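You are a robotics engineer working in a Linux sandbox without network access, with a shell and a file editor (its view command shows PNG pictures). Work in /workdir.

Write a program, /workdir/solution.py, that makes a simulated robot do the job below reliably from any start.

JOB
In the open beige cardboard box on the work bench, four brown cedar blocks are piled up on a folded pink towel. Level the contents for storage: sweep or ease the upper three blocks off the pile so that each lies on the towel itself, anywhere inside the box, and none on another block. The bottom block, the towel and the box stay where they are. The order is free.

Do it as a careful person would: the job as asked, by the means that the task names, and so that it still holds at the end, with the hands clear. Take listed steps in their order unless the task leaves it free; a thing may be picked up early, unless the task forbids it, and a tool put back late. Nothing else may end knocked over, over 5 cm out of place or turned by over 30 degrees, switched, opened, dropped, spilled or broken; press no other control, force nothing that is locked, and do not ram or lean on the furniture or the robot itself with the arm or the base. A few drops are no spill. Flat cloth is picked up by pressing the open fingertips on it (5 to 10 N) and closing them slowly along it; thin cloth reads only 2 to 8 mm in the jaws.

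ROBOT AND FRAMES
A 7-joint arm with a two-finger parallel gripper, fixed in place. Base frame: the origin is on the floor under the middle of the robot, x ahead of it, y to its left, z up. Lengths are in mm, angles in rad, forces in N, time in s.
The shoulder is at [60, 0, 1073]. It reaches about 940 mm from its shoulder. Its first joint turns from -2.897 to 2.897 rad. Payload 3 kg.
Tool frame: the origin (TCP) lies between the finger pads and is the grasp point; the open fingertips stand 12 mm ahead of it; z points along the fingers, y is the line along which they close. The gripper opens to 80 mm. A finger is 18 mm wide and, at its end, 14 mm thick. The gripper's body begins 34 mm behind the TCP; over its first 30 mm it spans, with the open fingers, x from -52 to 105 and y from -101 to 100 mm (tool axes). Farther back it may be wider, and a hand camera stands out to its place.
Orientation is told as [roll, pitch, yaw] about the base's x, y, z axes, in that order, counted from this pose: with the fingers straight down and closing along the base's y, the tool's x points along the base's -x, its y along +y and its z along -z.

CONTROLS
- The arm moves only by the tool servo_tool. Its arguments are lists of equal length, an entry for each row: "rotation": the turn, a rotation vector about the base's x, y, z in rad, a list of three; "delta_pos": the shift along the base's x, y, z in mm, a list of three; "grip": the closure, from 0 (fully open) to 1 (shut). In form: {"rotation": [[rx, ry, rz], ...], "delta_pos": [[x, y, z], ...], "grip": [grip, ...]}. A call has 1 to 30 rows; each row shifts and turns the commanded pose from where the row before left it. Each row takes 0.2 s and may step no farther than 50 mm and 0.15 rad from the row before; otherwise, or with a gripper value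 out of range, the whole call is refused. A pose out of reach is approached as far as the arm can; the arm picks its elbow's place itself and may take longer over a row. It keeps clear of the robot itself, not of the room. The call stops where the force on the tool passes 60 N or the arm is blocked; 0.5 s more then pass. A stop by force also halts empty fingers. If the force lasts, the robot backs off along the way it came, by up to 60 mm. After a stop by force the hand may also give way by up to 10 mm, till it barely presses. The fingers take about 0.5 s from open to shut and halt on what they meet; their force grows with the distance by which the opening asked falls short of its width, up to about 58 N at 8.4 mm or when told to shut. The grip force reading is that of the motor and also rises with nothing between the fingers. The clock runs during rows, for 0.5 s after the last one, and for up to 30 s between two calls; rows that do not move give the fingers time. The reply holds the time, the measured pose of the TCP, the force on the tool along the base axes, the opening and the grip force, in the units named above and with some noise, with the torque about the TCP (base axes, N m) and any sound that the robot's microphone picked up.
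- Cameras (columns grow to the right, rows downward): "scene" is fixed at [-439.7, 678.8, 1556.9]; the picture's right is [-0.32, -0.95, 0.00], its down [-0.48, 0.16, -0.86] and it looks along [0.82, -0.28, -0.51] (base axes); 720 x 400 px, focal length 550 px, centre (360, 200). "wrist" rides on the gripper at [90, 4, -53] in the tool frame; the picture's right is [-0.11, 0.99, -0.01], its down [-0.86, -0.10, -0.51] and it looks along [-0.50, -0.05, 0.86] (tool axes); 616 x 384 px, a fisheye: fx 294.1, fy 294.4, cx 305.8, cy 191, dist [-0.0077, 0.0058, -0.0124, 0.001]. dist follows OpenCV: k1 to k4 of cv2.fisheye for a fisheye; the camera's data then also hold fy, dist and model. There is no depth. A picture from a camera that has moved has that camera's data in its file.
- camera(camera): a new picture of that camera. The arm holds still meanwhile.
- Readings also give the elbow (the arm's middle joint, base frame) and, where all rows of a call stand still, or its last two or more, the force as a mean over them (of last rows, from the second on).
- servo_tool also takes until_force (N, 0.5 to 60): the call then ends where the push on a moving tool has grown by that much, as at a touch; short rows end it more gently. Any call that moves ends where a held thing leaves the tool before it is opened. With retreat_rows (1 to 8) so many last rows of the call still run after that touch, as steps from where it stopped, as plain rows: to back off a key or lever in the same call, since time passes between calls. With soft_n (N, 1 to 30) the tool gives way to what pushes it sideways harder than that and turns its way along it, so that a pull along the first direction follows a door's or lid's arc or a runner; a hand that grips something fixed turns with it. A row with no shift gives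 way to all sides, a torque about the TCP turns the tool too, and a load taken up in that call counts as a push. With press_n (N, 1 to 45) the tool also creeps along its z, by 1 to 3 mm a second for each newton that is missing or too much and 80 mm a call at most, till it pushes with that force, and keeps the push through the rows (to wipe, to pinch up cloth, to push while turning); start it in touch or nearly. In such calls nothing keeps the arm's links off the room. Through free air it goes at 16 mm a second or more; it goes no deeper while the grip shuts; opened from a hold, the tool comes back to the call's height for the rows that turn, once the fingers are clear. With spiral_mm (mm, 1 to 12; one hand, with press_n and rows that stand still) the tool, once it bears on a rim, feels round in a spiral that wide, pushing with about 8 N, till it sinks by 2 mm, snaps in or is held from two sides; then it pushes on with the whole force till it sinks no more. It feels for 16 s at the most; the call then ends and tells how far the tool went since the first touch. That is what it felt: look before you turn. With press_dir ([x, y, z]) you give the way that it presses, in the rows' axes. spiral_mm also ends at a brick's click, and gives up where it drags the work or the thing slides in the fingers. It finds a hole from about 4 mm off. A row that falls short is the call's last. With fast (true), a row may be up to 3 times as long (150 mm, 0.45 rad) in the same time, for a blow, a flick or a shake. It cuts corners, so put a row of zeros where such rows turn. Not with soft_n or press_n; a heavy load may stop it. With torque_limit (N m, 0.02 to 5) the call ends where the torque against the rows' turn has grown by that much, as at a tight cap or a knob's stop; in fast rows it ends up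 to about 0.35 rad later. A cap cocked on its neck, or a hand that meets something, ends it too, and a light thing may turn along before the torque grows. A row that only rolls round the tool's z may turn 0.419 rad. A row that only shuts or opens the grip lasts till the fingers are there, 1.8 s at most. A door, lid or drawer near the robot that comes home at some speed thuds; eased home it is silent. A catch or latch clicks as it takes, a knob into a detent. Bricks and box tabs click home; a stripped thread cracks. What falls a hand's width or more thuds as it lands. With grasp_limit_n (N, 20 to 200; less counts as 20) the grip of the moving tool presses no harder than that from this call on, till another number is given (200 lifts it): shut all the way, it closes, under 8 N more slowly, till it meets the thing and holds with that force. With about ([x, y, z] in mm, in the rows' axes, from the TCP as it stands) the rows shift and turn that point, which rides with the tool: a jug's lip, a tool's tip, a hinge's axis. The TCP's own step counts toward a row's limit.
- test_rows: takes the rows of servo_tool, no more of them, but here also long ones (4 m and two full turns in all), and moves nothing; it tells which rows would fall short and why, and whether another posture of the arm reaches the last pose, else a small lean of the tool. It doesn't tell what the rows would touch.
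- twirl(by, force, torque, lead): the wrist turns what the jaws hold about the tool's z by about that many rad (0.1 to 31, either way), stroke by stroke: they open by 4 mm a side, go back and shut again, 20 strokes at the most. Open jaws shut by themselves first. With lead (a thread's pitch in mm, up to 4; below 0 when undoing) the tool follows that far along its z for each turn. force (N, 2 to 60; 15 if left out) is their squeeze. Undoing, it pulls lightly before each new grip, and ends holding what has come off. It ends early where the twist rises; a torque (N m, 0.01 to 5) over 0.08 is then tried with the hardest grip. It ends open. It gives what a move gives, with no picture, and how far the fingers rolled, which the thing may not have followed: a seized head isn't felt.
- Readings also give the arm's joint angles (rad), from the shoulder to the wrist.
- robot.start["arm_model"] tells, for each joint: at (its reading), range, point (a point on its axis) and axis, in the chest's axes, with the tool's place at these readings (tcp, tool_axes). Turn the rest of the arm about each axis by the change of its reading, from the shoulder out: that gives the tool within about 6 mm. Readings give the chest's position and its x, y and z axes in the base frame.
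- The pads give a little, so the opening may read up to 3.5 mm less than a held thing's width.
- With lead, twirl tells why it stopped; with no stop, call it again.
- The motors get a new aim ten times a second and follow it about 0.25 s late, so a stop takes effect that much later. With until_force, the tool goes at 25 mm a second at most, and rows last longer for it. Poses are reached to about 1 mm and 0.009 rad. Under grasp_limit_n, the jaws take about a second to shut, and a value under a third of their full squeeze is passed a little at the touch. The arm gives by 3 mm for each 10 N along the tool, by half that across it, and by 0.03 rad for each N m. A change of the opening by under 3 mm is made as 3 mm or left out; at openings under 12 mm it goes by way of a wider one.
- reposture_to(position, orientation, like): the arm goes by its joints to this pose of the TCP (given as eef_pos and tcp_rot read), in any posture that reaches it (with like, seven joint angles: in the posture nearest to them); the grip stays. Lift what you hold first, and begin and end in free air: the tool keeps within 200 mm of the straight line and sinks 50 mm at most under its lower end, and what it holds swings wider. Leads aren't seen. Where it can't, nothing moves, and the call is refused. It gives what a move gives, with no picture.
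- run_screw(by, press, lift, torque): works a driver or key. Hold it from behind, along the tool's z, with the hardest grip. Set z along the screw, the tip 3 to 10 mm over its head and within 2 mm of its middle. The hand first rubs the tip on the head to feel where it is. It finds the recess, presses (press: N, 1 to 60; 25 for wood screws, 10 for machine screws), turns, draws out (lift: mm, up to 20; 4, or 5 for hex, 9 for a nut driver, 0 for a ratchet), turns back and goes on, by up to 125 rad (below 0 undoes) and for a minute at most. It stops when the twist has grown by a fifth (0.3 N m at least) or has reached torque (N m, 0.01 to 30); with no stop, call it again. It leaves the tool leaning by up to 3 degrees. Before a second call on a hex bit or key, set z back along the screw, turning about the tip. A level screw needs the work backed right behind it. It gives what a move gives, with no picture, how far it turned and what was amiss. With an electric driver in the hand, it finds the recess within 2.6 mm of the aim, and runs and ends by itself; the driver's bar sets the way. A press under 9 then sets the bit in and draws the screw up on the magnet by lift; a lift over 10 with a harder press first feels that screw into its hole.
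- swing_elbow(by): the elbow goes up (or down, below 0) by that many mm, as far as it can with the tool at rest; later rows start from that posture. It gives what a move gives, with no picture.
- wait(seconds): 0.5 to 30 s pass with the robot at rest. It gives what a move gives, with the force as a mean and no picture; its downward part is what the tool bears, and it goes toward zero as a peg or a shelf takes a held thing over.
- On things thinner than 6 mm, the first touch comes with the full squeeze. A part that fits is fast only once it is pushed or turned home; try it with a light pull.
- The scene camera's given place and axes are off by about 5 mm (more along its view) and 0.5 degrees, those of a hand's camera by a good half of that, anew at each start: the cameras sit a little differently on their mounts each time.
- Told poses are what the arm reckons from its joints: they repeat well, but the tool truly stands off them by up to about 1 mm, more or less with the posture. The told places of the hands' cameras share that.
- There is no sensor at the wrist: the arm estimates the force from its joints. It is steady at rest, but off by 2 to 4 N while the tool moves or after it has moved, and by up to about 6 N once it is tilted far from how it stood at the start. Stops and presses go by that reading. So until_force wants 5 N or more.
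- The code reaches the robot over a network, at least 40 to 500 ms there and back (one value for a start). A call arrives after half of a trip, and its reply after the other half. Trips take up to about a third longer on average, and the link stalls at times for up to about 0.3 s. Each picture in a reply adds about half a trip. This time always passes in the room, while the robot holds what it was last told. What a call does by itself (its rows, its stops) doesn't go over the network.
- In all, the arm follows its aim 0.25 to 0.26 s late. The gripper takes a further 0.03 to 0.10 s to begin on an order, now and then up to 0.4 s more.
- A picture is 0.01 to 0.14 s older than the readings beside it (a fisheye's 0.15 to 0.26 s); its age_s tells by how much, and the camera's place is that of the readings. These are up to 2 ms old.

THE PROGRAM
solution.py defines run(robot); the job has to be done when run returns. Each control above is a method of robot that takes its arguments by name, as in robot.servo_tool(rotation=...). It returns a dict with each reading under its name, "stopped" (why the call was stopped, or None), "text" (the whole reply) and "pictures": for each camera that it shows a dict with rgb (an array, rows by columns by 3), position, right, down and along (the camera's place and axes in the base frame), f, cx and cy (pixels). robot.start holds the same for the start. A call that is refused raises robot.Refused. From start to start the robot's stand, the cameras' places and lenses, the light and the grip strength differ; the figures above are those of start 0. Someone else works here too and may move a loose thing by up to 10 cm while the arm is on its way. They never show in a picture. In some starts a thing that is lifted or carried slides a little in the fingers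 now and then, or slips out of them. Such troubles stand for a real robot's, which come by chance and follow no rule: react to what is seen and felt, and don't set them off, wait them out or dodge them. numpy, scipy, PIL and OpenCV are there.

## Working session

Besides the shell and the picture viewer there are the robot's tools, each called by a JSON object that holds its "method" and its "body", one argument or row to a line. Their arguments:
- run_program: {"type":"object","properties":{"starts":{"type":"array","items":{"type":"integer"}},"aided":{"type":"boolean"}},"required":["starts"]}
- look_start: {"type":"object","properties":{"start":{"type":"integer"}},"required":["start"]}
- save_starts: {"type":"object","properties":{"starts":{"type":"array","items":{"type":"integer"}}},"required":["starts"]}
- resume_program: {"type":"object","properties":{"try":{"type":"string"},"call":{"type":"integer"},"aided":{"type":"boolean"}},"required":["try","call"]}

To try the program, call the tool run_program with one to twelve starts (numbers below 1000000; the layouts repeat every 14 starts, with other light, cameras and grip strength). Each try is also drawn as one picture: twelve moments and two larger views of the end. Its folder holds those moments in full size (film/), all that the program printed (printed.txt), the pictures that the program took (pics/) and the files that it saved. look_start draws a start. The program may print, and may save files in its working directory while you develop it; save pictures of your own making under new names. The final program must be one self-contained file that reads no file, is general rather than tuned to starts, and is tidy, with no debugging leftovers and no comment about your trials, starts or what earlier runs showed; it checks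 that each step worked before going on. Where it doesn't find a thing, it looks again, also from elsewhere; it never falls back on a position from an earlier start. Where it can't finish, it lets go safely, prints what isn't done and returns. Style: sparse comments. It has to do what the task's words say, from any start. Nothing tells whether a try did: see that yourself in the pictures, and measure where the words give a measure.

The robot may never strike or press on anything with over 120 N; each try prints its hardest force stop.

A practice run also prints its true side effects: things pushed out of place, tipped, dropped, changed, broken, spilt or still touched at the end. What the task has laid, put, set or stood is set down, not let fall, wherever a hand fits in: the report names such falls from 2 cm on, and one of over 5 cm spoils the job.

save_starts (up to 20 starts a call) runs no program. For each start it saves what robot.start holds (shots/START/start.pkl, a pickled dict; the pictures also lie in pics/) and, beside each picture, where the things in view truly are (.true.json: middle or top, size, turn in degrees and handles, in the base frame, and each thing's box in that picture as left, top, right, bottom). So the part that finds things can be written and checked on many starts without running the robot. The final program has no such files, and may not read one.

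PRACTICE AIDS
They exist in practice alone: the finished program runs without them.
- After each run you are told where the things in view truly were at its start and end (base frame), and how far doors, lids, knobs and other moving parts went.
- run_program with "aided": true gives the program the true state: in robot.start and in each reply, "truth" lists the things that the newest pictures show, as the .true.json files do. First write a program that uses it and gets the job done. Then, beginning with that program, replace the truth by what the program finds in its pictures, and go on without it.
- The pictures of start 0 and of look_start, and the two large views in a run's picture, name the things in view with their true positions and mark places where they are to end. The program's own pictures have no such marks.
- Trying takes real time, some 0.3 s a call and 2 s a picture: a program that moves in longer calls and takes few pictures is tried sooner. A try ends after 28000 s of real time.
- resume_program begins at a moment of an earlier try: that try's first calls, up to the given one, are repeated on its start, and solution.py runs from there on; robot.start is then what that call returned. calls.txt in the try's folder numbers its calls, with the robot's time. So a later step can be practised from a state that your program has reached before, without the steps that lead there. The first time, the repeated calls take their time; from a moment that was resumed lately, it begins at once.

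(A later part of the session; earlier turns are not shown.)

```bash
cd /workdir && ls && wc -l clean.py dbg.py && sed -n 1,380p clean.py
```

```text
clean.py
dbg.py
ev.py
ev2.py
ev3.py
exp_head.py
lib0.py
logs.sh
mkdbg.py
mont.py
pics
runs
shots
solution.py
st.py
start0
summ.py
t1.py
t2.py
  717 clean.py
   36 dbg.py
  753 total
"""Level a pile of four cedar blocks on a towel in a box.

The hand camera maps the box by stereo. The shut fingers then make one stroke at a time: they sweep
the top block off the pile, or tip over a block that came to rest on its edge. The box is mapped
again after every stroke. Lengths are in mm, in the base frame.
"""
from dataclasses import dataclass, replace

import cv2
import numpy as np
from scipy import ndimage as ndi
from scipy.spatial.transform import Rotation as Rot

UP = np.array([0.0, 0.0, 1.0])
SHOULDER = np.array([60.0, 0.0, 1073.0])
TOOL_DOWN = np.diag([-1.0, 1.0, -1.0])
TIP = 12.0                               # fingertips ahead of the TCP
FINGERS = np.array([18.0, 28.0, 46.0])   # the shut fingers, up to the gripper's body
LOOK_DOWN = 0.52                         # tool tilt that points the hand camera straight down
BLOCKS = 4
SINK = 2.0                               # the pile's dent in the towel
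SURVEY_HEIGHT = 220.0
BASELINE = 45.0
FOCAL, HALF_U, HALF_V, PAD = 300.0, 220, 165, 70   # the virtual top-down camera, in pixels


class GiveUp(Exception):
    pass


def heading(angle):
    return np.array([np.cos(angle), np.sin(angle), 0.0])


def angle_of(vector):
    return float(np.arctan2(vector[1], vector[0]))


def level_axes(angle):
    return np.array([heading(angle), heading(angle + np.pi / 2), UP])


def at_height(point, z):
    return np.array([point[0], point[1], z])


@dataclass
class Cuboid:
    centre: np.ndarray
    axes: np.ndarray    # one axis a row; a block's are its length, width and thickness
    size: np.ndarray

    def reach(self, direction):
        return np.abs(direction @ self.axes.T) @ self.size / 2

    def gap(self, other):
        normals = np.vstack([self.axes, other.axes])
        apart = np.abs(normals @ (other.centre - self.centre))
        return float(np.max(apart - self.reach(normals) - other.reach(normals)))

    def room(self, inner):
        """How far another cuboid keeps inside this one's outline."""
        sides = self.axes[:2]
        out = np.abs(sides @ (inner.centre - self.centre)) + inner.reach(sides)
        return float(np.min(self.size[:2] / 2 - out))

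    def moved(self, shift):
        return replace(self, centre=self.centre + shift)

    @property
    def top(self):
        return self.centre[2] + self.reach(UP)


def outline(points, z):
    """The smallest level rectangle round the points, long side first."""
    centre, size, degrees = cv2.minAreaRect(points[:, :2].astype(np.float32))
    angle = np.radians(degrees + 90 * (size[1] > size[0]))
    return Cuboid(at_height(centre, z), level_axes(angle), np.array([max(size), min(size), 0.0]))


# ---------------------------------------------------------------- pictures

def camera_axes(pic):
    return np.array([pic["right"], pic["down"], pic["along"]]).T


def log_colour(pic):
    return np.log(np.asarray(pic["rgb"], np.float32) + 12)


def blur(image, sigma):
    return cv2.GaussianBlur(image, (0, 0), sigma)


def chroma(image):
    image = blur(image, 0.8)
    return image[..., 0] - image[..., 1], image[..., 2] - image[..., 1]


def texture(image, fine, coarse):
    grey = blur(image.mean(2), fine)
    detail = grey - blur(grey, coarse)
    return detail / np.sqrt(blur(detail ** 2, 0.8 * coarse) + 0.012 ** 2)


def sample(pic, points):
    """The hand camera's log colours at a grid of points."""
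    local = (points - pic["position"]) @ camera_axes(pic)
    radius = np.hypot(local[..., 0], local[..., 1]) + 1e-9
    theta = np.arctan2(radius, local[..., 2])
    scale = theta * np.polyval([*pic["dist"][::-1], 1], theta ** 2) / radius
    x = pic["cx"] + pic["f"] * scale * local[..., 0]
    y = pic["cy"] + pic["fy"] * scale * local[..., 1]
    return cv2.remap(log_colour(pic), x.astype(np.float32), y.astype(np.float32), cv2.INTER_CUBIC)


def pixel_ray(pic, x, y):
    xy = np.array([(x - pic["cx"]) / pic["f"], (y - pic["cy"]) / pic.get("fy", pic["f"])])
    if pic.get("model") == "fisheye":
        xy = cv2.fisheye.undistortPoints(xy.reshape(1, 1, 2), np.eye(3), np.array(pic["dist"], float))
    ray = camera_axes(pic) @ np.append(xy, 1)
    return ray / np.linalg.norm(ray)


def opened(mask, size):
    return cv2.morphologyEx(mask.astype(np.uint8), cv2.MORPH_OPEN, np.ones((size, size), np.uint8)) > 0


def hull_of(mask):
    hull = cv2.convexHull(cv2.findNonZero(mask.astype(np.uint8)))
    return cv2.fillConvexPoly(np.zeros(mask.shape, np.uint8), hull, 1) > 0


def spot_pile(pic):
    """The ray to a brown patch set in a convex pink one, or None."""
    red, blue = chroma(log_colour(pic))
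    pinkness = blue + 0.6 * red
    votes = np.zeros(red.shape)
    for level in np.arange(np.median(pinkness), pinkness.max(), 0.03):
        labels, _ = ndi.label(opened(pinkness > level, 3))
        for index, box in enumerate(ndi.find_objects(labels), 1):
            pink = labels[box] == index
            if not 300 < pink.sum() < 0.4 * red.size or np.median(red[box][pink]) < 0.28:
                continue
            hull = hull_of(pink)
            brown = hull & ~pink & (blue[box] < np.median(blue[box][pink]) - 0.2)
            brown = opened(brown & (red[box] > np.median(red[box][pink]) - 0.25), 5)
            if 0.02 < brown.sum() / hull.sum() < 0.4 and (pink | brown).sum() > 0.85 * hull.sum():
                votes[box] += brown
    labels, count = ndi.label(votes >= 2)
    if not count:
        return None
    patches = range(1, count + 1)
    best = 1 + np.argmax(ndi.maximum(votes, labels, patches) * np.log(ndi.sum(votes, labels, patches)))
    y, x = ndi.center_of_mass(labels == best)
    return pixel_ray(pic, x, y)


def triangulate(sights):
    across = [np.eye(3) - np.outer(ray, ray) for _, ray in sights]
    point = np.linalg.lstsq(sum(across), sum(a @ s[0] for a, s in zip(across, sights)), rcond=None)[0]
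    miss = max(np.linalg.norm(a @ (point - s[0])) for a, s in zip(across, sights))
    return point, miss


# ---------------------------------------------------------------- stereo survey

def top_down_rays(axes, pad=0):
    u, v = np.meshgrid(np.arange(-HALF_U - pad, HALF_U + pad + 1), np.arange(-HALF_V - pad, HALF_V + pad + 1))
    return (u[..., None] * axes[0] + v[..., None] * axes[1]) / FOCAL - UP


def smooth_costs(costs, small=0.03, jump=0.5):
    """Semi-global aggregation of a (level, row, column) cost volume."""
    total = np.zeros_like(costs)
    for axis in (1, 2):
        lines = np.ascontiguousarray(np.moveaxis(costs, axis, 0))
        summed = np.zeros_like(lines)
        for step in (1, -1):
            path = np.zeros_like(lines[0])
            for i in range(len(lines))[::step]:
                best = np.minimum(path, jump)
                best[1:] = np.minimum(best[1:], path[:-1] + small)
                best[:-1] = np.minimum(best[:-1], path[1:] + small)
                path = lines[i] + best
                path -= path.min(0)
                summed[i] += path
        total += np.moveaxis(summed, 0, axis)
    return total


def stereo_depth(pics, axes):
    """Depth under the first camera, from four more that stand round it."""
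    def features(pic):
        image = sample(pic, pic["position"] + top_down_rays(axes, PAD))
        return np.dstack([0.5 * texture(image, 0.8, 3.5), *(2.5 * c for c in chroma(image))])

    middle, *others = map(features, pics)
    middle = middle[PAD:-PAD, PAD:-PAD]
    half, step = np.array([HALF_U, HALF_V]), 1.5
    depths = np.arange(SURVEY_HEIGHT - 115, SURVEY_HEIGHT + 45, step)
    costs = []
    for depth in depths:
        views = []
        for pic, other in zip(pics[1:], others):
            offset = axes @ (pics[0]["position"] - pic["position"])
            scale = depth / (depth - offset[2])
            shift = half + PAD + scale * (offset[:2] * FOCAL / depth - half)
            warped = cv2.warpAffine(other, np.c_[scale * np.eye(2), shift], middle.shape[1::-1],
                                    flags=cv2.INTER_LINEAR | cv2.WARP_INVERSE_MAP)
            unlike = cv2.transform(cv2.absdiff(warped, middle), np.ones((1, 3)))
            views.append(blur(np.minimum(unlike, 1.2), 1.5))
        unhidden = np.minimum(views[0], views[2]) + np.minimum(views[1], views[3])
        costs.append(0.35 * unhidden + 0.075 * sum(views))
    costs = smooth_costs(np.array(costs))
    best = np.clip(costs.argmin(0), 1, len(depths) - 2)
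    a, b, c = (np.take_along_axis(costs, best[None] + d, 0)[0] for d in (-1, 0, 1))
    return depths[best] + step * np.clip((a - c) / (2 * np.abs(a + c - 2 * b) + 1e-6), -1, 1)


class Survey:
    """The towel and the blocks on it as seen from straight above."""

    def __init__(self, pics, yaw):
        self.pic, self.eye, self.axes = pics[0], pics[0]["position"], level_axes(yaw)
        rays = top_down_rays(self.axes)
        off_axis = np.hypot(rays[..., 0], rays[..., 1])
        image = sample(self.pic, self.eye + rays)
        red, blue = chroma(image)
        pinkness = blue + 0.6 * red
        cloth = (off_axis < 0.45) & (pinkness > np.percentile(pinkness[off_axis < 0.45], 55))
        towel_red, towel_blue = np.median(red[cloth]), np.median(blue[cloth])
        lit = image[..., 0] > np.median(image[..., 0][cloth]) - 0.95
        labels, count = ndi.label(opened(lit & (blue > towel_blue - 0.22) & (red > towel_red - 0.32), 5))
        parts = 1 + np.flatnonzero(ndi.sum(cloth, labels, range(1, count + 1)) > 300)
        if not len(parts):
            raise GiveUp("the towel is not in view")
        pink = np.isin(labels, parts)
        self.inside = hull_of(pink)
        brown = opened(self.inside & (blue < towel_blue - 0.22), 9)
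        if not brown.any():
            raise GiveUp("no block is in view")
        self.brown_below = (towel_blue + np.median(blue[brown])) / 2
        brown = opened(self.inside & (blue < self.brown_below), 7)
        self.bare = self.inside & ~brown
        self.depth = stereo_depth(pics, self.axes)
        self.points = self.eye + rays * self.depth[..., None]
        middle = pink & (off_axis < 0.32) & ~ndi.binary_dilation(brown, iterations=8)
        if middle.sum() < 500:
            raise GiveUp("too little of the towel is in view")
        floor = float(np.percentile(self.points[middle][:, 2], 55))
        self.brown = opened(brown & (self.points[..., 2] > floor - 3), 5)   # deep shadow looks brown, too
        edge_depth = self.eye[2] - floor + 20   # the towel is widest below its rounded top
        self.towel = outline(self.eye + rays[self.inside] * edge_depth, floor)

    def pile_face(self):
        """The highest block's top face, and the number of blocks that lie apart from it."""
        labels, count = ndi.label(self.brown)
        patches = [labels == i for i in range(1, count + 1)]
        z = self.points[..., 2]
        patches = [p for p in patches if opened(p, 15).sum() > 900 and np.median(z[p]) > self.towel.centre[2] + 8]
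        if not patches:
            raise GiveUp("no block is in view")
        patch = max(patches, key=lambda p: np.median(z[p]))
        top = float(np.median(z[patch]))
        face = opened(ndi.binary_fill_holes(patch & (np.abs(z - top) < 8)), 5)
        if not face.any():
            raise GiveUp("the pile's top is unclear")
        return outline(self.eye + top_down_rays(self.axes)[face] * (self.eye[2] - top), top), len(patches) - 1

    def unchanged(self, pic):
        """Whether the blocks are still where this survey saw them."""
        _, blue = chroma(sample(pic, self.points))
        core = ndi.binary_erosion(self.brown, iterations=3)
        near = np.einsum("ijk,k", self.points - pic["position"], pic["down"])
        ahead = np.einsum("ijk,k", self.points - pic["position"], pic["along"])
        seen = core & (np.abs(near) < 0.6 * ahead)
        return seen.any() and np.mean(blue[seen] < self.brown_below + 0.08) > 0.7

    def pixels(self, points):
        local = (points - self.eye) @ self.axes.T
        depth = -local[..., 2]
        x = np.clip(np.rint(HALF_U + FOCAL * local[..., 0] / depth), 0, 2 * HALF_U).astype(np.int32)
        y = np.clip(np.rint(HALF_V + FOCAL * local[..., 1] / depth), 0, 2 * HALF_V).astype(np.int32)
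        return x, y, depth

    def explained_by(self, blocks):
        mask = np.zeros_like(self.brown)
        for block in blocks:
            local = np.abs((self.points - block.centre) @ block.axes.T) - block.size / 2
            corners = block.centre + ((np.indices((2, 2, 2)).reshape(3, 8).T - 0.5) * block.size) @ block.axes
            hull = cv2.convexHull(np.c_[self.pixels(corners)[:2]])
            shape = cv2.fillConvexPoly(np.zeros(mask.shape, np.uint8), hull, 1) > 0
            mask |= shape & (local.max(2) < 7)
        return mask

    def match(self, centres, axes, size, taken):
        """For many poses of a block: the area that agrees with the survey, less the area that does not."""
        grid = np.stack(np.meshgrid(*[np.linspace(-0.46, 0.46, 8)] * 2), -1).reshape(-1, 2)
        eye = np.einsum("nij,nj->ni", axes, self.eye - centres)
        reward = (self.brown & ~taken).astype(float)
        score = 0.0
        for k in range(3):
            facing = np.maximum(np.abs(eye[:, k]) - size[k] / 2, 0) / np.linalg.norm(eye, axis=1)
            middle = centres + axes[:, k] * np.sign(eye[:, [k]]) * size[k] / 2
            x, y, depth = self.pixels(middle[:, None] + (np.insert(grid, k, 0, 1) * size) @ axes)
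            proud = (self.depth[y, x] - depth) * facing[:, None]
            fit = np.exp(-(proud / 5) ** 2)
            value = fit * reward[y, x] - (1 - fit) * (proud > 0)
            value = np.where(self.bare[y, x], -1, np.where(self.brown[y, x], value, fit - 0.7))
            score = score + value.mean(1) * facing * np.prod(size) / size[k]
        return score


def camera_error(survey, face, pics):
    """The hand camera's offset on its mount, from where other views find the pile's top face."""
    step, margin = 0.4, 50

    def patch(pic):
        u, v = (np.arange(-n, n + 1) * step for n in ((face.size[:2] / 2 - 2) / step).astype(int) + margin)
        return texture(sample(pic, face.centre + u[None, :, None] * face.axes[0] + v[:, None, None] * face.axes[1]),
                       1.5, 5)

    template = patch(survey.pic)[margin:-margin, margin:-margin]
    rows, shifts = [], []
    for pic in pics:
        _, likeness, _, peak = cv2.minMaxLoc(cv2.matchTemplate(patch(pic), template, cv2.TM_CCOEFF_NORMED))
        if likeness < 0.3:
            return None
        ray = face.centre - pic["position"]
        onto_face = (np.eye(3) - np.outer(ray / ray[2], UP))[:2]
        rows.extend(onto_face @ (camera_axes(survey.pic) - camera_axes(pic)))
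        shifts.extend((np.array(peak) - margin) * step @ face.axes[:2, :2])
    error = np.linalg.lstsq(rows, shifts, rcond=None)[0]
    return error if np.abs(rows @ error - shifts).max() < 2 else None


# ---------------------------------------------------------------- block poses

def fit_block(survey, size, floor, seeds, low, high, taken, rng, home=None):
    """Best of many poses (x, y, lift over the floor, roll, pitch, yaw), refined within bounds."""
    def placed(poses):
        axes = Rot.from_euler("xyz", poses[:, 3:]).as_matrix().transpose(0, 2, 1)
        return poses[:, :3] + np.outer(floor + np.abs(axes[:, :, 2]) @ size / 2, UP), axes

    def rate(poses):
        strayed = 0 if home is None else np.linalg.norm(poses[:, :2] - home[:2], axis=1)
        return survey.match(*placed(poses), size, taken) - 20 * strayed

    poses = seeds[np.argsort(-rate(seeds))[:24]]
    for spread in np.geomspace(1, 0.1, 14):
        noise = rng.normal(size=(len(poses), 50, 6)) * (rng.random((len(poses), 50, 6)) < 0.6)
        noise[:, 0] = 0
        trials = np.clip(poses[:, None] + noise * spread * [5, 5, 3, 0.15, 0.1, 0.2], low, high)
        scores = rate(trials.reshape(-1, 6)).reshape(len(poses), -1)
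        poses, scores = trials[np.arange(len(poses)), scores.argmax(1)], scores.max(1)
    centres, axes = placed(poses[[scores.argmax()]])
    return Cuboid(centres[0], axes[0], size), scores.max()


def find_blocks(survey, base):
    """The pile on the bottom block's place, from the bottom up, and the blocks that are off it."""
    rng = np.random.default_rng(0)
    size, floor = base.size, base.centre[2] - base.size[2] / 2 + SINK
    home = np.array([*base.centre[:2], 0, 0, 0, angle_of(base.axes[0])])
    slack = np.array([20, 20, 6, 0.25, 0.2, 0.45])
    low, high = home - slack, home + slack + [0, 0, (BLOCKS - 1) * size[2], 0, 0, 0]
    seeds = rng.uniform(low, high, (2000, 6)) * [1, 1, 1, 0, 0, 1]
    top, score = fit_block(survey, size, floor, seeds, low, high, survey.explained_by([]), rng, home)
    if score < 0.25 * size[0] * size[1]:
        raise GiveUp("the pile is not in its place")
    count = 1 + int(np.clip(np.rint((top.centre[2] - base.centre[2]) / size[2]), 0, BLOCKS - 1))
    pile = [base.moved(UP * size[2] * i) for i in range(count - 1)] + [top]

    low, high = np.full(6, -np.inf), np.full(6, np.inf)
    low[2], high[2] = -12, 4
    loose, scores = {}, {}
    for i in list(range(BLOCKS - count)) * 2:
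        taken = survey.explained_by(pile + [b for j, b in loose.items() if j != i])
```

```bash
cd /workdir && sed -n 380,800p clean.py; cat dbg.py mkdbg.py logs.sh
```

```text
        taken = survey.explained_by(pile + [b for j, b in loose.items() if j != i])
        spots = survey.points[survey.brown & ~taken]
        if len(spots) < 100:
            raise GiveUp("a block is not in view")
        seeds = rng.uniform(0, np.pi, (5000, 6))
        seeds[:, :3] = spots[rng.integers(len(spots), size=len(seeds))] * [1, 1, 0]
        seeds[:4000, 4] = seeds[4000:, 3] = seeds[:1000, 3] = 0
        seeds[1000:2500, 3] = np.pi / 2
        loose[i], scores[i] = fit_block(survey, size, floor, seeds, low, high, taken, rng)
    if any(s < 0.25 * size[0] * size[2] for s in scores.values()):
        raise GiveUp("not every block can be made out")
    return pile, list(loose.values())


# ---------------------------------------------------------------- strokes

@dataclass
class Stroke:
    kind: str
    start: np.ndarray   # of the fingertips
    end: np.ndarray
    result: Cuboid      # where the block should come to rest
    margin: float       # the least room to spare for the fingers and the block


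class Planner:
    def __init__(self, towel, pile, loose, blocked):
        self.towel, self.pile, self.loose, self.blocked = towel, pile, loose, blocked
        self.length, self.width, self.thick = self.size = pile[0].size
        self.level = pile[0].centre[2] + self.thick / 2
        self.upright = [b for b in loose if abs(b.axes[2, 2]) < 0.87 or b.top > self.level + 0.55 * self.thick]

    def others(self, block):
        return [b for b in self.pile + self.loose if b is not block]

    def stroke(self, kind, start, end, result, others):
        """A list of the stroke, or an empty one if the fingers have no room for it."""
        axes = level_axes(angle_of(end - start))
        fingers = [Cuboid(p + UP * FINGERS[2] / 2, axes, FINGERS) for p in np.linspace(start, end, 6)]
        clear = min(f.gap(b) for f in fingers for b in others)
        inside = min(self.towel.room(f) for f in fingers)
        if clear < 2 or inside < -5 or any(np.linalg.norm(start - p) < 4 for p in self.blocked):
            return []
        landing = min(result.gap(b) for b in others)
        return [Stroke(kind, start, end, result, min(3 * (clear - 2), landing, self.towel.room(result) + 12))]

    def sweeps(self):
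        block, others, found = self.pile[-1], self.others(self.pile[-1]), []
        last = len(self.pile) == 2
        yaw = angle_of(block.axes[0])
        for turn in np.radians([90, -90, 0, 180, 60, 120, -60, -120]):
            way, endwise = heading(yaw + turn), abs(np.cos(turn)) > 0.9
            if endwise and not last:
                continue
            half = block.reach(way)
            travel = 2 * half + 7 if last else half + 32
            result = Cuboid(at_height(block.centre + way * travel, self.level - self.thick / 2),
                            level_axes(yaw), self.size)
            preference = 3 * (endwise == last) + abs(np.cos(2 * turn))
            for run_up, height, cost in ((20, 0.42, 0), (20, 0.6, 0.5), (10, 0.42, 1), (5, 0.42, 2), (5, 0.6, 2.5)):
                middle = block.centre + UP * (height - 0.5) * self.thick - way * FINGERS[0] / 2
                for s in self.stroke("sweep", middle - way * (half + run_up),
                                     middle + way * (half + (10 if endwise else 15)), result, others):
                    found.append((min(s.margin, 5) + preference - cost, s))
        return found

    def tips(self, block, others):
        """Strokes that roll a block over one of its level edges onto a broad face."""
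        hinge = int(abs(block.axes[1, 2]) < abs(block.axes[0, 2]))
        found = []
        for turn in (np.pi / 2, -np.pi / 2):
            yaw = angle_of(block.axes[hinge]) + turn
            way, side = level_axes(yaw)[:2]
            to_go = 1 - np.arctan2(block.axes[2] @ way, block.axes[2, 2]) % np.pi / np.pi
            if to_go < 0.3:     # it already leans on something that way
                continue
            tall = self.size[1 - hinge]
            travel = (tall + self.thick) * to_go + 4
            result = Cuboid(at_height(block.centre + way * travel, self.level - self.thick / 2),
                            level_axes(yaw + np.pi / 2 * (1 - hinge)), self.size)
            z = max(min(block.top, self.level - self.thick + tall) - 9, self.level + 5)
            for offset in (0, 10, -10):
                middle = at_height(block.centre, z) + side * offset - way * FINGERS[0] / 2
                strokes = self.stroke("tip", middle - way * (block.reach(way) + 5),
                                      middle + way * (travel - tall / 2 + 3) + UP * 6, result, others)
                found += [(min(s.margin, 12) - abs(offset) / 5, s) for s in strokes]
        return found

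    def slides(self, block, others):
        """Strokes that push a hemmed-in block along itself to where it can be tipped."""
        hinge = int(abs(block.axes[1, 2]) < abs(block.axes[0, 2]))
        rubbing = min(0, *(block.gap(b) for b in others)) - 3
        found = []
        for turn in (0, np.pi):
            way, side = level_axes(angle_of(block.axes[hinge]) + turn)[:2]
            aside = (FINGERS[1] - self.thick) / 2
            for travel in (20, 35, self.length + 4, self.length + 10):
                if min(block.moved(way * t).gap(b) for t in np.linspace(0, travel, 6) for b in others) < rubbing:
                    break
                result = block.moved(way * travel)
                if abs(block.axes[2, 2]) > 0.6:     # once off its prop it drops flat by itself
                    then = min(result.gap(b) for b in others)
                else:
                    then = max((score for score, _ in self.tips(result, others)), default=-np.inf)
                for offset in (0, aside + 4, -aside - 4, aside + 7, -aside - 7):
                    start = (at_height(block.centre, self.level + 5.5) + side * offset
                             - way * (block.reach(way) + FINGERS[0] / 2))
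                    for s in self.stroke("slide", start - way * 6, start + way * travel, result, others):
                        room = min(then, self.towel.room(result) + 12, 12)
                        found.append((room - 7 - travel / 50 - abs(offset) / 10, s))
        return found

    def best(self):
        sweeps = self.sweeps() if len(self.pile) > 1 else []
        options = [o for o in sweeps if o[1].margin > 0]
        if not options:
            for block in self.upright:
                options += self.tips(block, self.others(block)) + self.slides(block, self.others(block))
            options = [o for o in options if o[0] > (-10 if o[1].kind == "slide" else -3)]
        return max(options or sweeps, key=lambda o: o[0], default=(0, None))[1]


# ---------------------------------------------------------------- the arm

class Arm:
    def __init__(self, robot):
        self.robot, self.state = robot, robot.start
        _, self.tilt, self.yaw = self.state["tcp_rot"]
        self.camera_mount = self.rotation.T @ (robot.start["pictures"]["wrist"]["position"] - self.position)
        self.camera_error = np.zeros(3)

    @property
    def position(self):
        return np.array(self.state["eef_pos"], float)

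    @property
    def rotation(self):
        return Rot.from_euler("xyz", self.state["tcp_rot"]).as_matrix() @ TOOL_DOWN

    @staticmethod
    def tool_axes(yaw, tilt):
        return Rot.from_euler("xyz", [0, tilt, yaw]).as_matrix() @ TOOL_DOWN

    @staticmethod
    def easy_yaw(yaw, place):
        """This yaw or its opposite, whichever the wrist has room for there."""
        least = angle_of(place - SHOULDER) + 0.15
        return least + (yaw - least) % np.pi

    def move(self, target, yaw=None, tilt=None, grip=0.0, step=40.0, rest=0, **guard):
        """Go straight to a pose; tells whether the tool got there."""
        yaw, tilt = self.yaw if yaw is None else yaw, self.tilt if tilt is None else tilt
        shift = target - self.position
        count = int(np.ceil(max(np.linalg.norm(shift) / step, np.hypot(yaw - self.yaw, tilt - self.tilt) / 0.12, 1)))
        poses = [self.rotation] + [self.tool_axes(*p) for p in
                                   np.linspace([self.yaw, self.tilt], [yaw, tilt], count + 1)[1:]]
        turns = [Rot.from_matrix(b @ a.T).as_rotvec() for a, b in zip(poses, poses[1:])]
        turns = [(t / max(1, np.linalg.norm(t) / 0.148)).tolist() for t in turns] + [[0, 0, 0]] * rest
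        shifts = [(shift / count).tolist()] * count + [[0, 0, 0]] * rest
        for i in range(0, len(turns), 30):
            self.state = self.robot.servo_tool(rotation=turns[i:i + 30], delta_pos=shifts[i:i + 30],
                                               grip=[grip] * len(turns[i:i + 30]), **guard)
            _, self.tilt, reached = self.state["tcp_rot"]
            meant = self.yaw + (yaw - self.yaw) / 2
            self.yaw = meant + (reached - meant + np.pi) % (2 * np.pi) - np.pi
            if self.state["stopped"]:
                return False
        return np.linalg.norm(target - self.position) < 4 and np.hypot(yaw - self.yaw, tilt - self.tilt) < 0.05

    def rise(self, z):
        if z > self.position[2] + 1:
            self.move(at_height(self.position, z), grip=float(self.state["grip_width"] < 40), step=25)

    def picture(self):
        pic = dict(self.robot.camera(camera="wrist")["pictures"]["wrist"])
        pic["position"] = np.array(pic["position"], float) + camera_axes(pic) @ self.camera_error
        return pic

    def look_from(self, eye, yaw, tilt=LOOK_DOWN):
        self.move(eye - self.tool_axes(yaw, tilt) @ self.camera_mount, yaw, tilt, rest=2)
        return self.picture()


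# ---------------------------------------------------------------- the job

class Job:
    def __init__(self, robot):
        self.robot, self.arm = robot, Arm(robot)
        self.towel = self.base = None
        self.blocked = []
        self.left = "the upper three blocks are still on the pile"

    def vantage_points(self, height):
        for fresh in (False, True):
            pic = (self.robot.camera(camera="scene") if fresh else self.robot.start)["pictures"]["scene"]
            ray = spot_pile(pic)
            if ray is not None and ray[2] < -0.1:
                for drop in (150, 300) if fresh else (200,):
                    z = self.robot.start["eef_pos"][2] - drop
                    out = at_height(pic["position"] + ray * (z - pic["position"][2]) / ray[2] - SHOULDER, 0)
                    yield at_height(SHOULDER, height) + heading(angle_of(out)) * np.clip(np.linalg.norm(out), 500, 680)
        ahead = angle_of(self.robot.start["eef_pos"] - SHOULDER)
        for turn in (0, 0.6, -0.6, 1.2, -1.2):
            yield at_height(SHOULDER, height) + heading(np.clip(ahead + turn, -2.2, 2.2)) * 580

    def locate(self):
        """The rough place of the blocks, from two views high over the bench."""
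        height = max(SHOULDER[2] + 260, self.robot.start["eef_pos"][2] + 150)
        self.arm.rise(height - 90)
        for eye in self.vantage_points(height):
            yaw = angle_of(eye - SHOULDER) + 2.3
            sights = []
            for place in (eye, eye - heading(angle_of(eye - SHOULDER)) * 90):
                pic = self.arm.look_from(place, yaw)
                ray = spot_pile(pic)
                if ray is None:
                    break
                sights.append((pic["position"], ray))
            else:
                point, miss = triangulate(sights)
                if miss < 8 and 200 < height - point[2] < 800:
                    return point, yaw
        raise GiveUp("the box was not found")

    def survey(self, eye, yaw):
        """Map the box, moving over the towel's middle if that lies elsewhere."""
        for _ in range(4):
            ring = [self.arm.look_from(eye + heading(yaw + k * np.pi / 2) * BASELINE, yaw) for k in range(4)]
            survey = Survey([self.arm.look_from(eye, yaw)] + ring, yaw)
            better = survey.towel.centre + UP * SURVEY_HEIGHT
            lengthwise = self.arm.easy_yaw(angle_of(survey.towel.axes[0]), better)
            if np.linalg.norm(better - eye) < 28 and abs(np.sin(lengthwise - yaw)) < 0.3:
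                return survey
            eye, yaw = at_height(better, max(better[2], eye[2] - 25)), lengthwise
        raise GiveUp("the towel could not be mapped")

    def measure(self):
        """Find the pile, the camera's offset and the blocks' size."""
        place, yaw = self.locate()
        survey = self.survey(place + UP * (SURVEY_HEIGHT - 48), yaw)
        face, _ = survey.pile_face()
        yaw, distance = self.arm.yaw, survey.eye[2] - face.centre[2]
        pics = [self.arm.look_from(face.centre + distance * (UP * np.cos(slant) - heading(y) * np.sin(slant)),
                                   y, LOOK_DOWN - slant)
                for y, slant in ((yaw - np.pi / 2, 0), (yaw - np.pi / 2, LOOK_DOWN), (yaw, LOOK_DOWN))]
        error = camera_error(survey, face, pics)
        if error is None:
            raise GiveUp("the views of the pile do not agree")
        self.arm.camera_error = self.arm.camera_error + error
        self.towel = survey.towel.moved(camera_axes(survey.pic) @ error)
        survey = self.survey_towel()
        face, apart = survey.pile_face()
        self.towel = survey.towel
        foot = self.towel.centre[2] - SINK
        size = face.size + [1, 1, (face.centre[2] - foot) / max(BLOCKS - apart, 1)]
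        if not 0.25 < size[2] / size[1] < 0.9:
            raise GiveUp("the pile does not look like one of flat blocks")
        self.base = Cuboid(at_height(face.centre, foot + size[2] / 2), face.axes, size)
        return survey

    def survey_towel(self, aside=0.0):
        eye = self.towel.centre + UP * SURVEY_HEIGHT + self.towel.axes[0] * aside
        return self.survey(eye, self.arm.easy_yaw(angle_of(self.towel.axes[0]), eye))

    def follow_box(self, towel):
        """Carry the bottom block's place along if the box has been moved."""
        shift = at_height(towel.centre - self.towel.centre, 0)
        turn = (angle_of(towel.axes[0]) - angle_of(self.towel.axes[0]) + np.pi / 2) % np.pi - np.pi / 2
        if np.linalg.norm(shift) > 6 or abs(turn) > 0.08:
            self.base, self.towel = (replace(c.moved(shift), axes=c.axes @ level_axes(turn))
                                     for c in (self.base, self.towel))

    def observe(self):
        """A survey and the blocks in it; after a failure it looks again from elsewhere."""
        for attempt, aside in enumerate((0.0, 15.0, -15.0, 0.0)):
            try:
                if self.base is None:
                    survey = self.measure()
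                elif attempt < 3:
                    survey = self.survey_towel(aside)
                else:
                    place, yaw = self.locate()
                    survey = self.survey(at_height(place, self.towel.centre[2] + SURVEY_HEIGHT), yaw)
                self.follow_box(survey.towel)
                return survey, *find_blocks(survey, self.base)
            except GiveUp as error:
                reason = error
                print(f"Looking again: {reason}.")
        raise reason

    def perform(self, stroke, survey):
        arm = self.arm
        start, end = stroke.start + UP * TIP, stroke.end + UP * TIP
        over = self.base.centre[2] + BLOCKS * self.base.size[2] + TIP + 10
        yaw = arm.easy_yaw(angle_of(end - start), start)
        arm.move(at_height(start, arm.position[2]), yaw, 0.0, rest=1)
        if not survey.unchanged(arm.picture()):
            print("The blocks are no longer where they were seen.")
            return
        if (arm.move(at_height(start, over), yaw, 0.0, grip=1.0, rest=4)
                and arm.move(start, yaw, 0.0, grip=1.0, step=10, until_force=8)):
            if stroke.kind == "sweep":  # brisk, or friction drags the whole pile over
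                arm.move(end, yaw, 0.0, grip=1.0, step=49)
            else:
                arm.move(end, yaw, 0.0, grip=1.0, step=8, until_force=10)
        else:
            print("The fingers could not get down beside the block.")
            self.blocked.append(stroke.start)
        arm.rise(over + 15)

    def level(self):
        for strokes_left in range(16, -1, -1):
            survey, pile, loose = self.observe()
            planner = Planner(self.towel, pile, loose, self.blocked)
            if len(pile) == 1 and not planner.upright:
                return
            self.left = f"{len(pile) - 1} block(s) still on the pile, {len(planner.upright)} off it but not flat"
            stroke = planner.best()
            if stroke is None:
                raise GiveUp("there is no room for another stroke")
            if strokes_left:
                print(f"{self.left}: {stroke.kind}")
                self.perform(stroke, survey)
        raise GiveUp("the strokes did not bring the blocks down")

    def withdraw(self):
        if self.towel is not None:
            self.arm.rise(self.towel.centre[2] + SURVEY_HEIGHT)


def run(robot):
    job = Job(robot)
    try:
        job.level()
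        print("Done: all four blocks lie flat on the towel.")
    except (GiveUp, robot.Refused) as reason:
        print(f"Not done: {job.left} ({reason}).")
    job.withdraw()


import pickle as _pk
_log=open('log.txt','w'); _data=[]
def _fmt(job,b):
    q=job.towel.axes@(b.centre-job.base.centre); sg=np.sign(job.towel.axes[0,0])
    return f"({sg*q[0]:.0f},{sg*q[1]:.0f},{q[2]:.0f} t{np.degrees(np.arccos(min(1,abs(b.axes[2,2])))):.0f})"
def _truth(job):
    sg=np.sign(job.towel.axes[0,0]); o=''
    for x in job.arm.state.get('truth',[]):
        if x['name']=='cedar block':
            q=job.towel.axes@(x['centre']-job.base.centre); o+=f"({sg*q[0]:.0f},{sg*q[1]:.0f},{q[2]:.0f} t{x['tilt']})"
    return o
_obs=Job.observe
def _o(job):
    first=job.base is None
    r=_obs(job)
    if first: print('base',job.base.centre.round(1),job.base.size.round(1),'err',job.arm.camera_error.round(1),'towel',job.towel.size.round(),file=_log)
    print(f' n{len(r[1])}',''.join(_fmt(job,b) for b in r[1][-1:]+r[2]),'T',_truth(job),file=_log,flush=True)
    return r
Job.observe=_o
_per=Job.perform
def _p(job,s,v):
    print('  ',s.kind,f'{np.degrees(angle_of(s.end-s.start)):.0f}deg m{s.margin:.0f} ->',_fmt(job,s.result),end='',file=_log,flush=True)
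    _per(job,s,v)
Job.perform=_p
_si=Survey.__init__
def _s(self,pics,yaw):
    _data.append((pics,yaw)); _pk.dump(_data,open('surveys.pkl','wb')); _si(self,pics,yaw)
Survey.__init__=_s
_mv=Arm.move
def _m(arm,t,*a,**k):
    r=_mv(arm,t,*a,**k)
    if not r: print(' [short',(arm.position-t).round(1),arm.state['stopped'],k,']',file=_log,flush=True)
    return r
Arm.move=_m
# builds the practice version: clean.py plus logging to files
open('solution.py','w').write(open('clean.py').read()+open('dbg.py').read())
n=$(ls runs | cut -d_ -f1 | sort | tail -1)
for d in runs/${n}_*; do echo $d; cat $d/${1:-log.txt}; done
```

```bash
cd /workdir && python3 mkdbg.py && ls runs | tail -5 && ls runs/010_* | head -30
```

```text
009_start7
009_start9
010_start2
010_start4
010_start9
runs/010_start2:
calls.txt
film
film.png
log.txt
pics
printed.txt
solution.py
surveys.pkl

runs/010_start4:
calls.txt
film
film.png
log.txt
pics
printed.txt
solution.py
surveys.pkl

runs/010_start9:
calls.txt
film
film.png
log.txt
pics
printed.txt
solution.py
surveys.pkl
```

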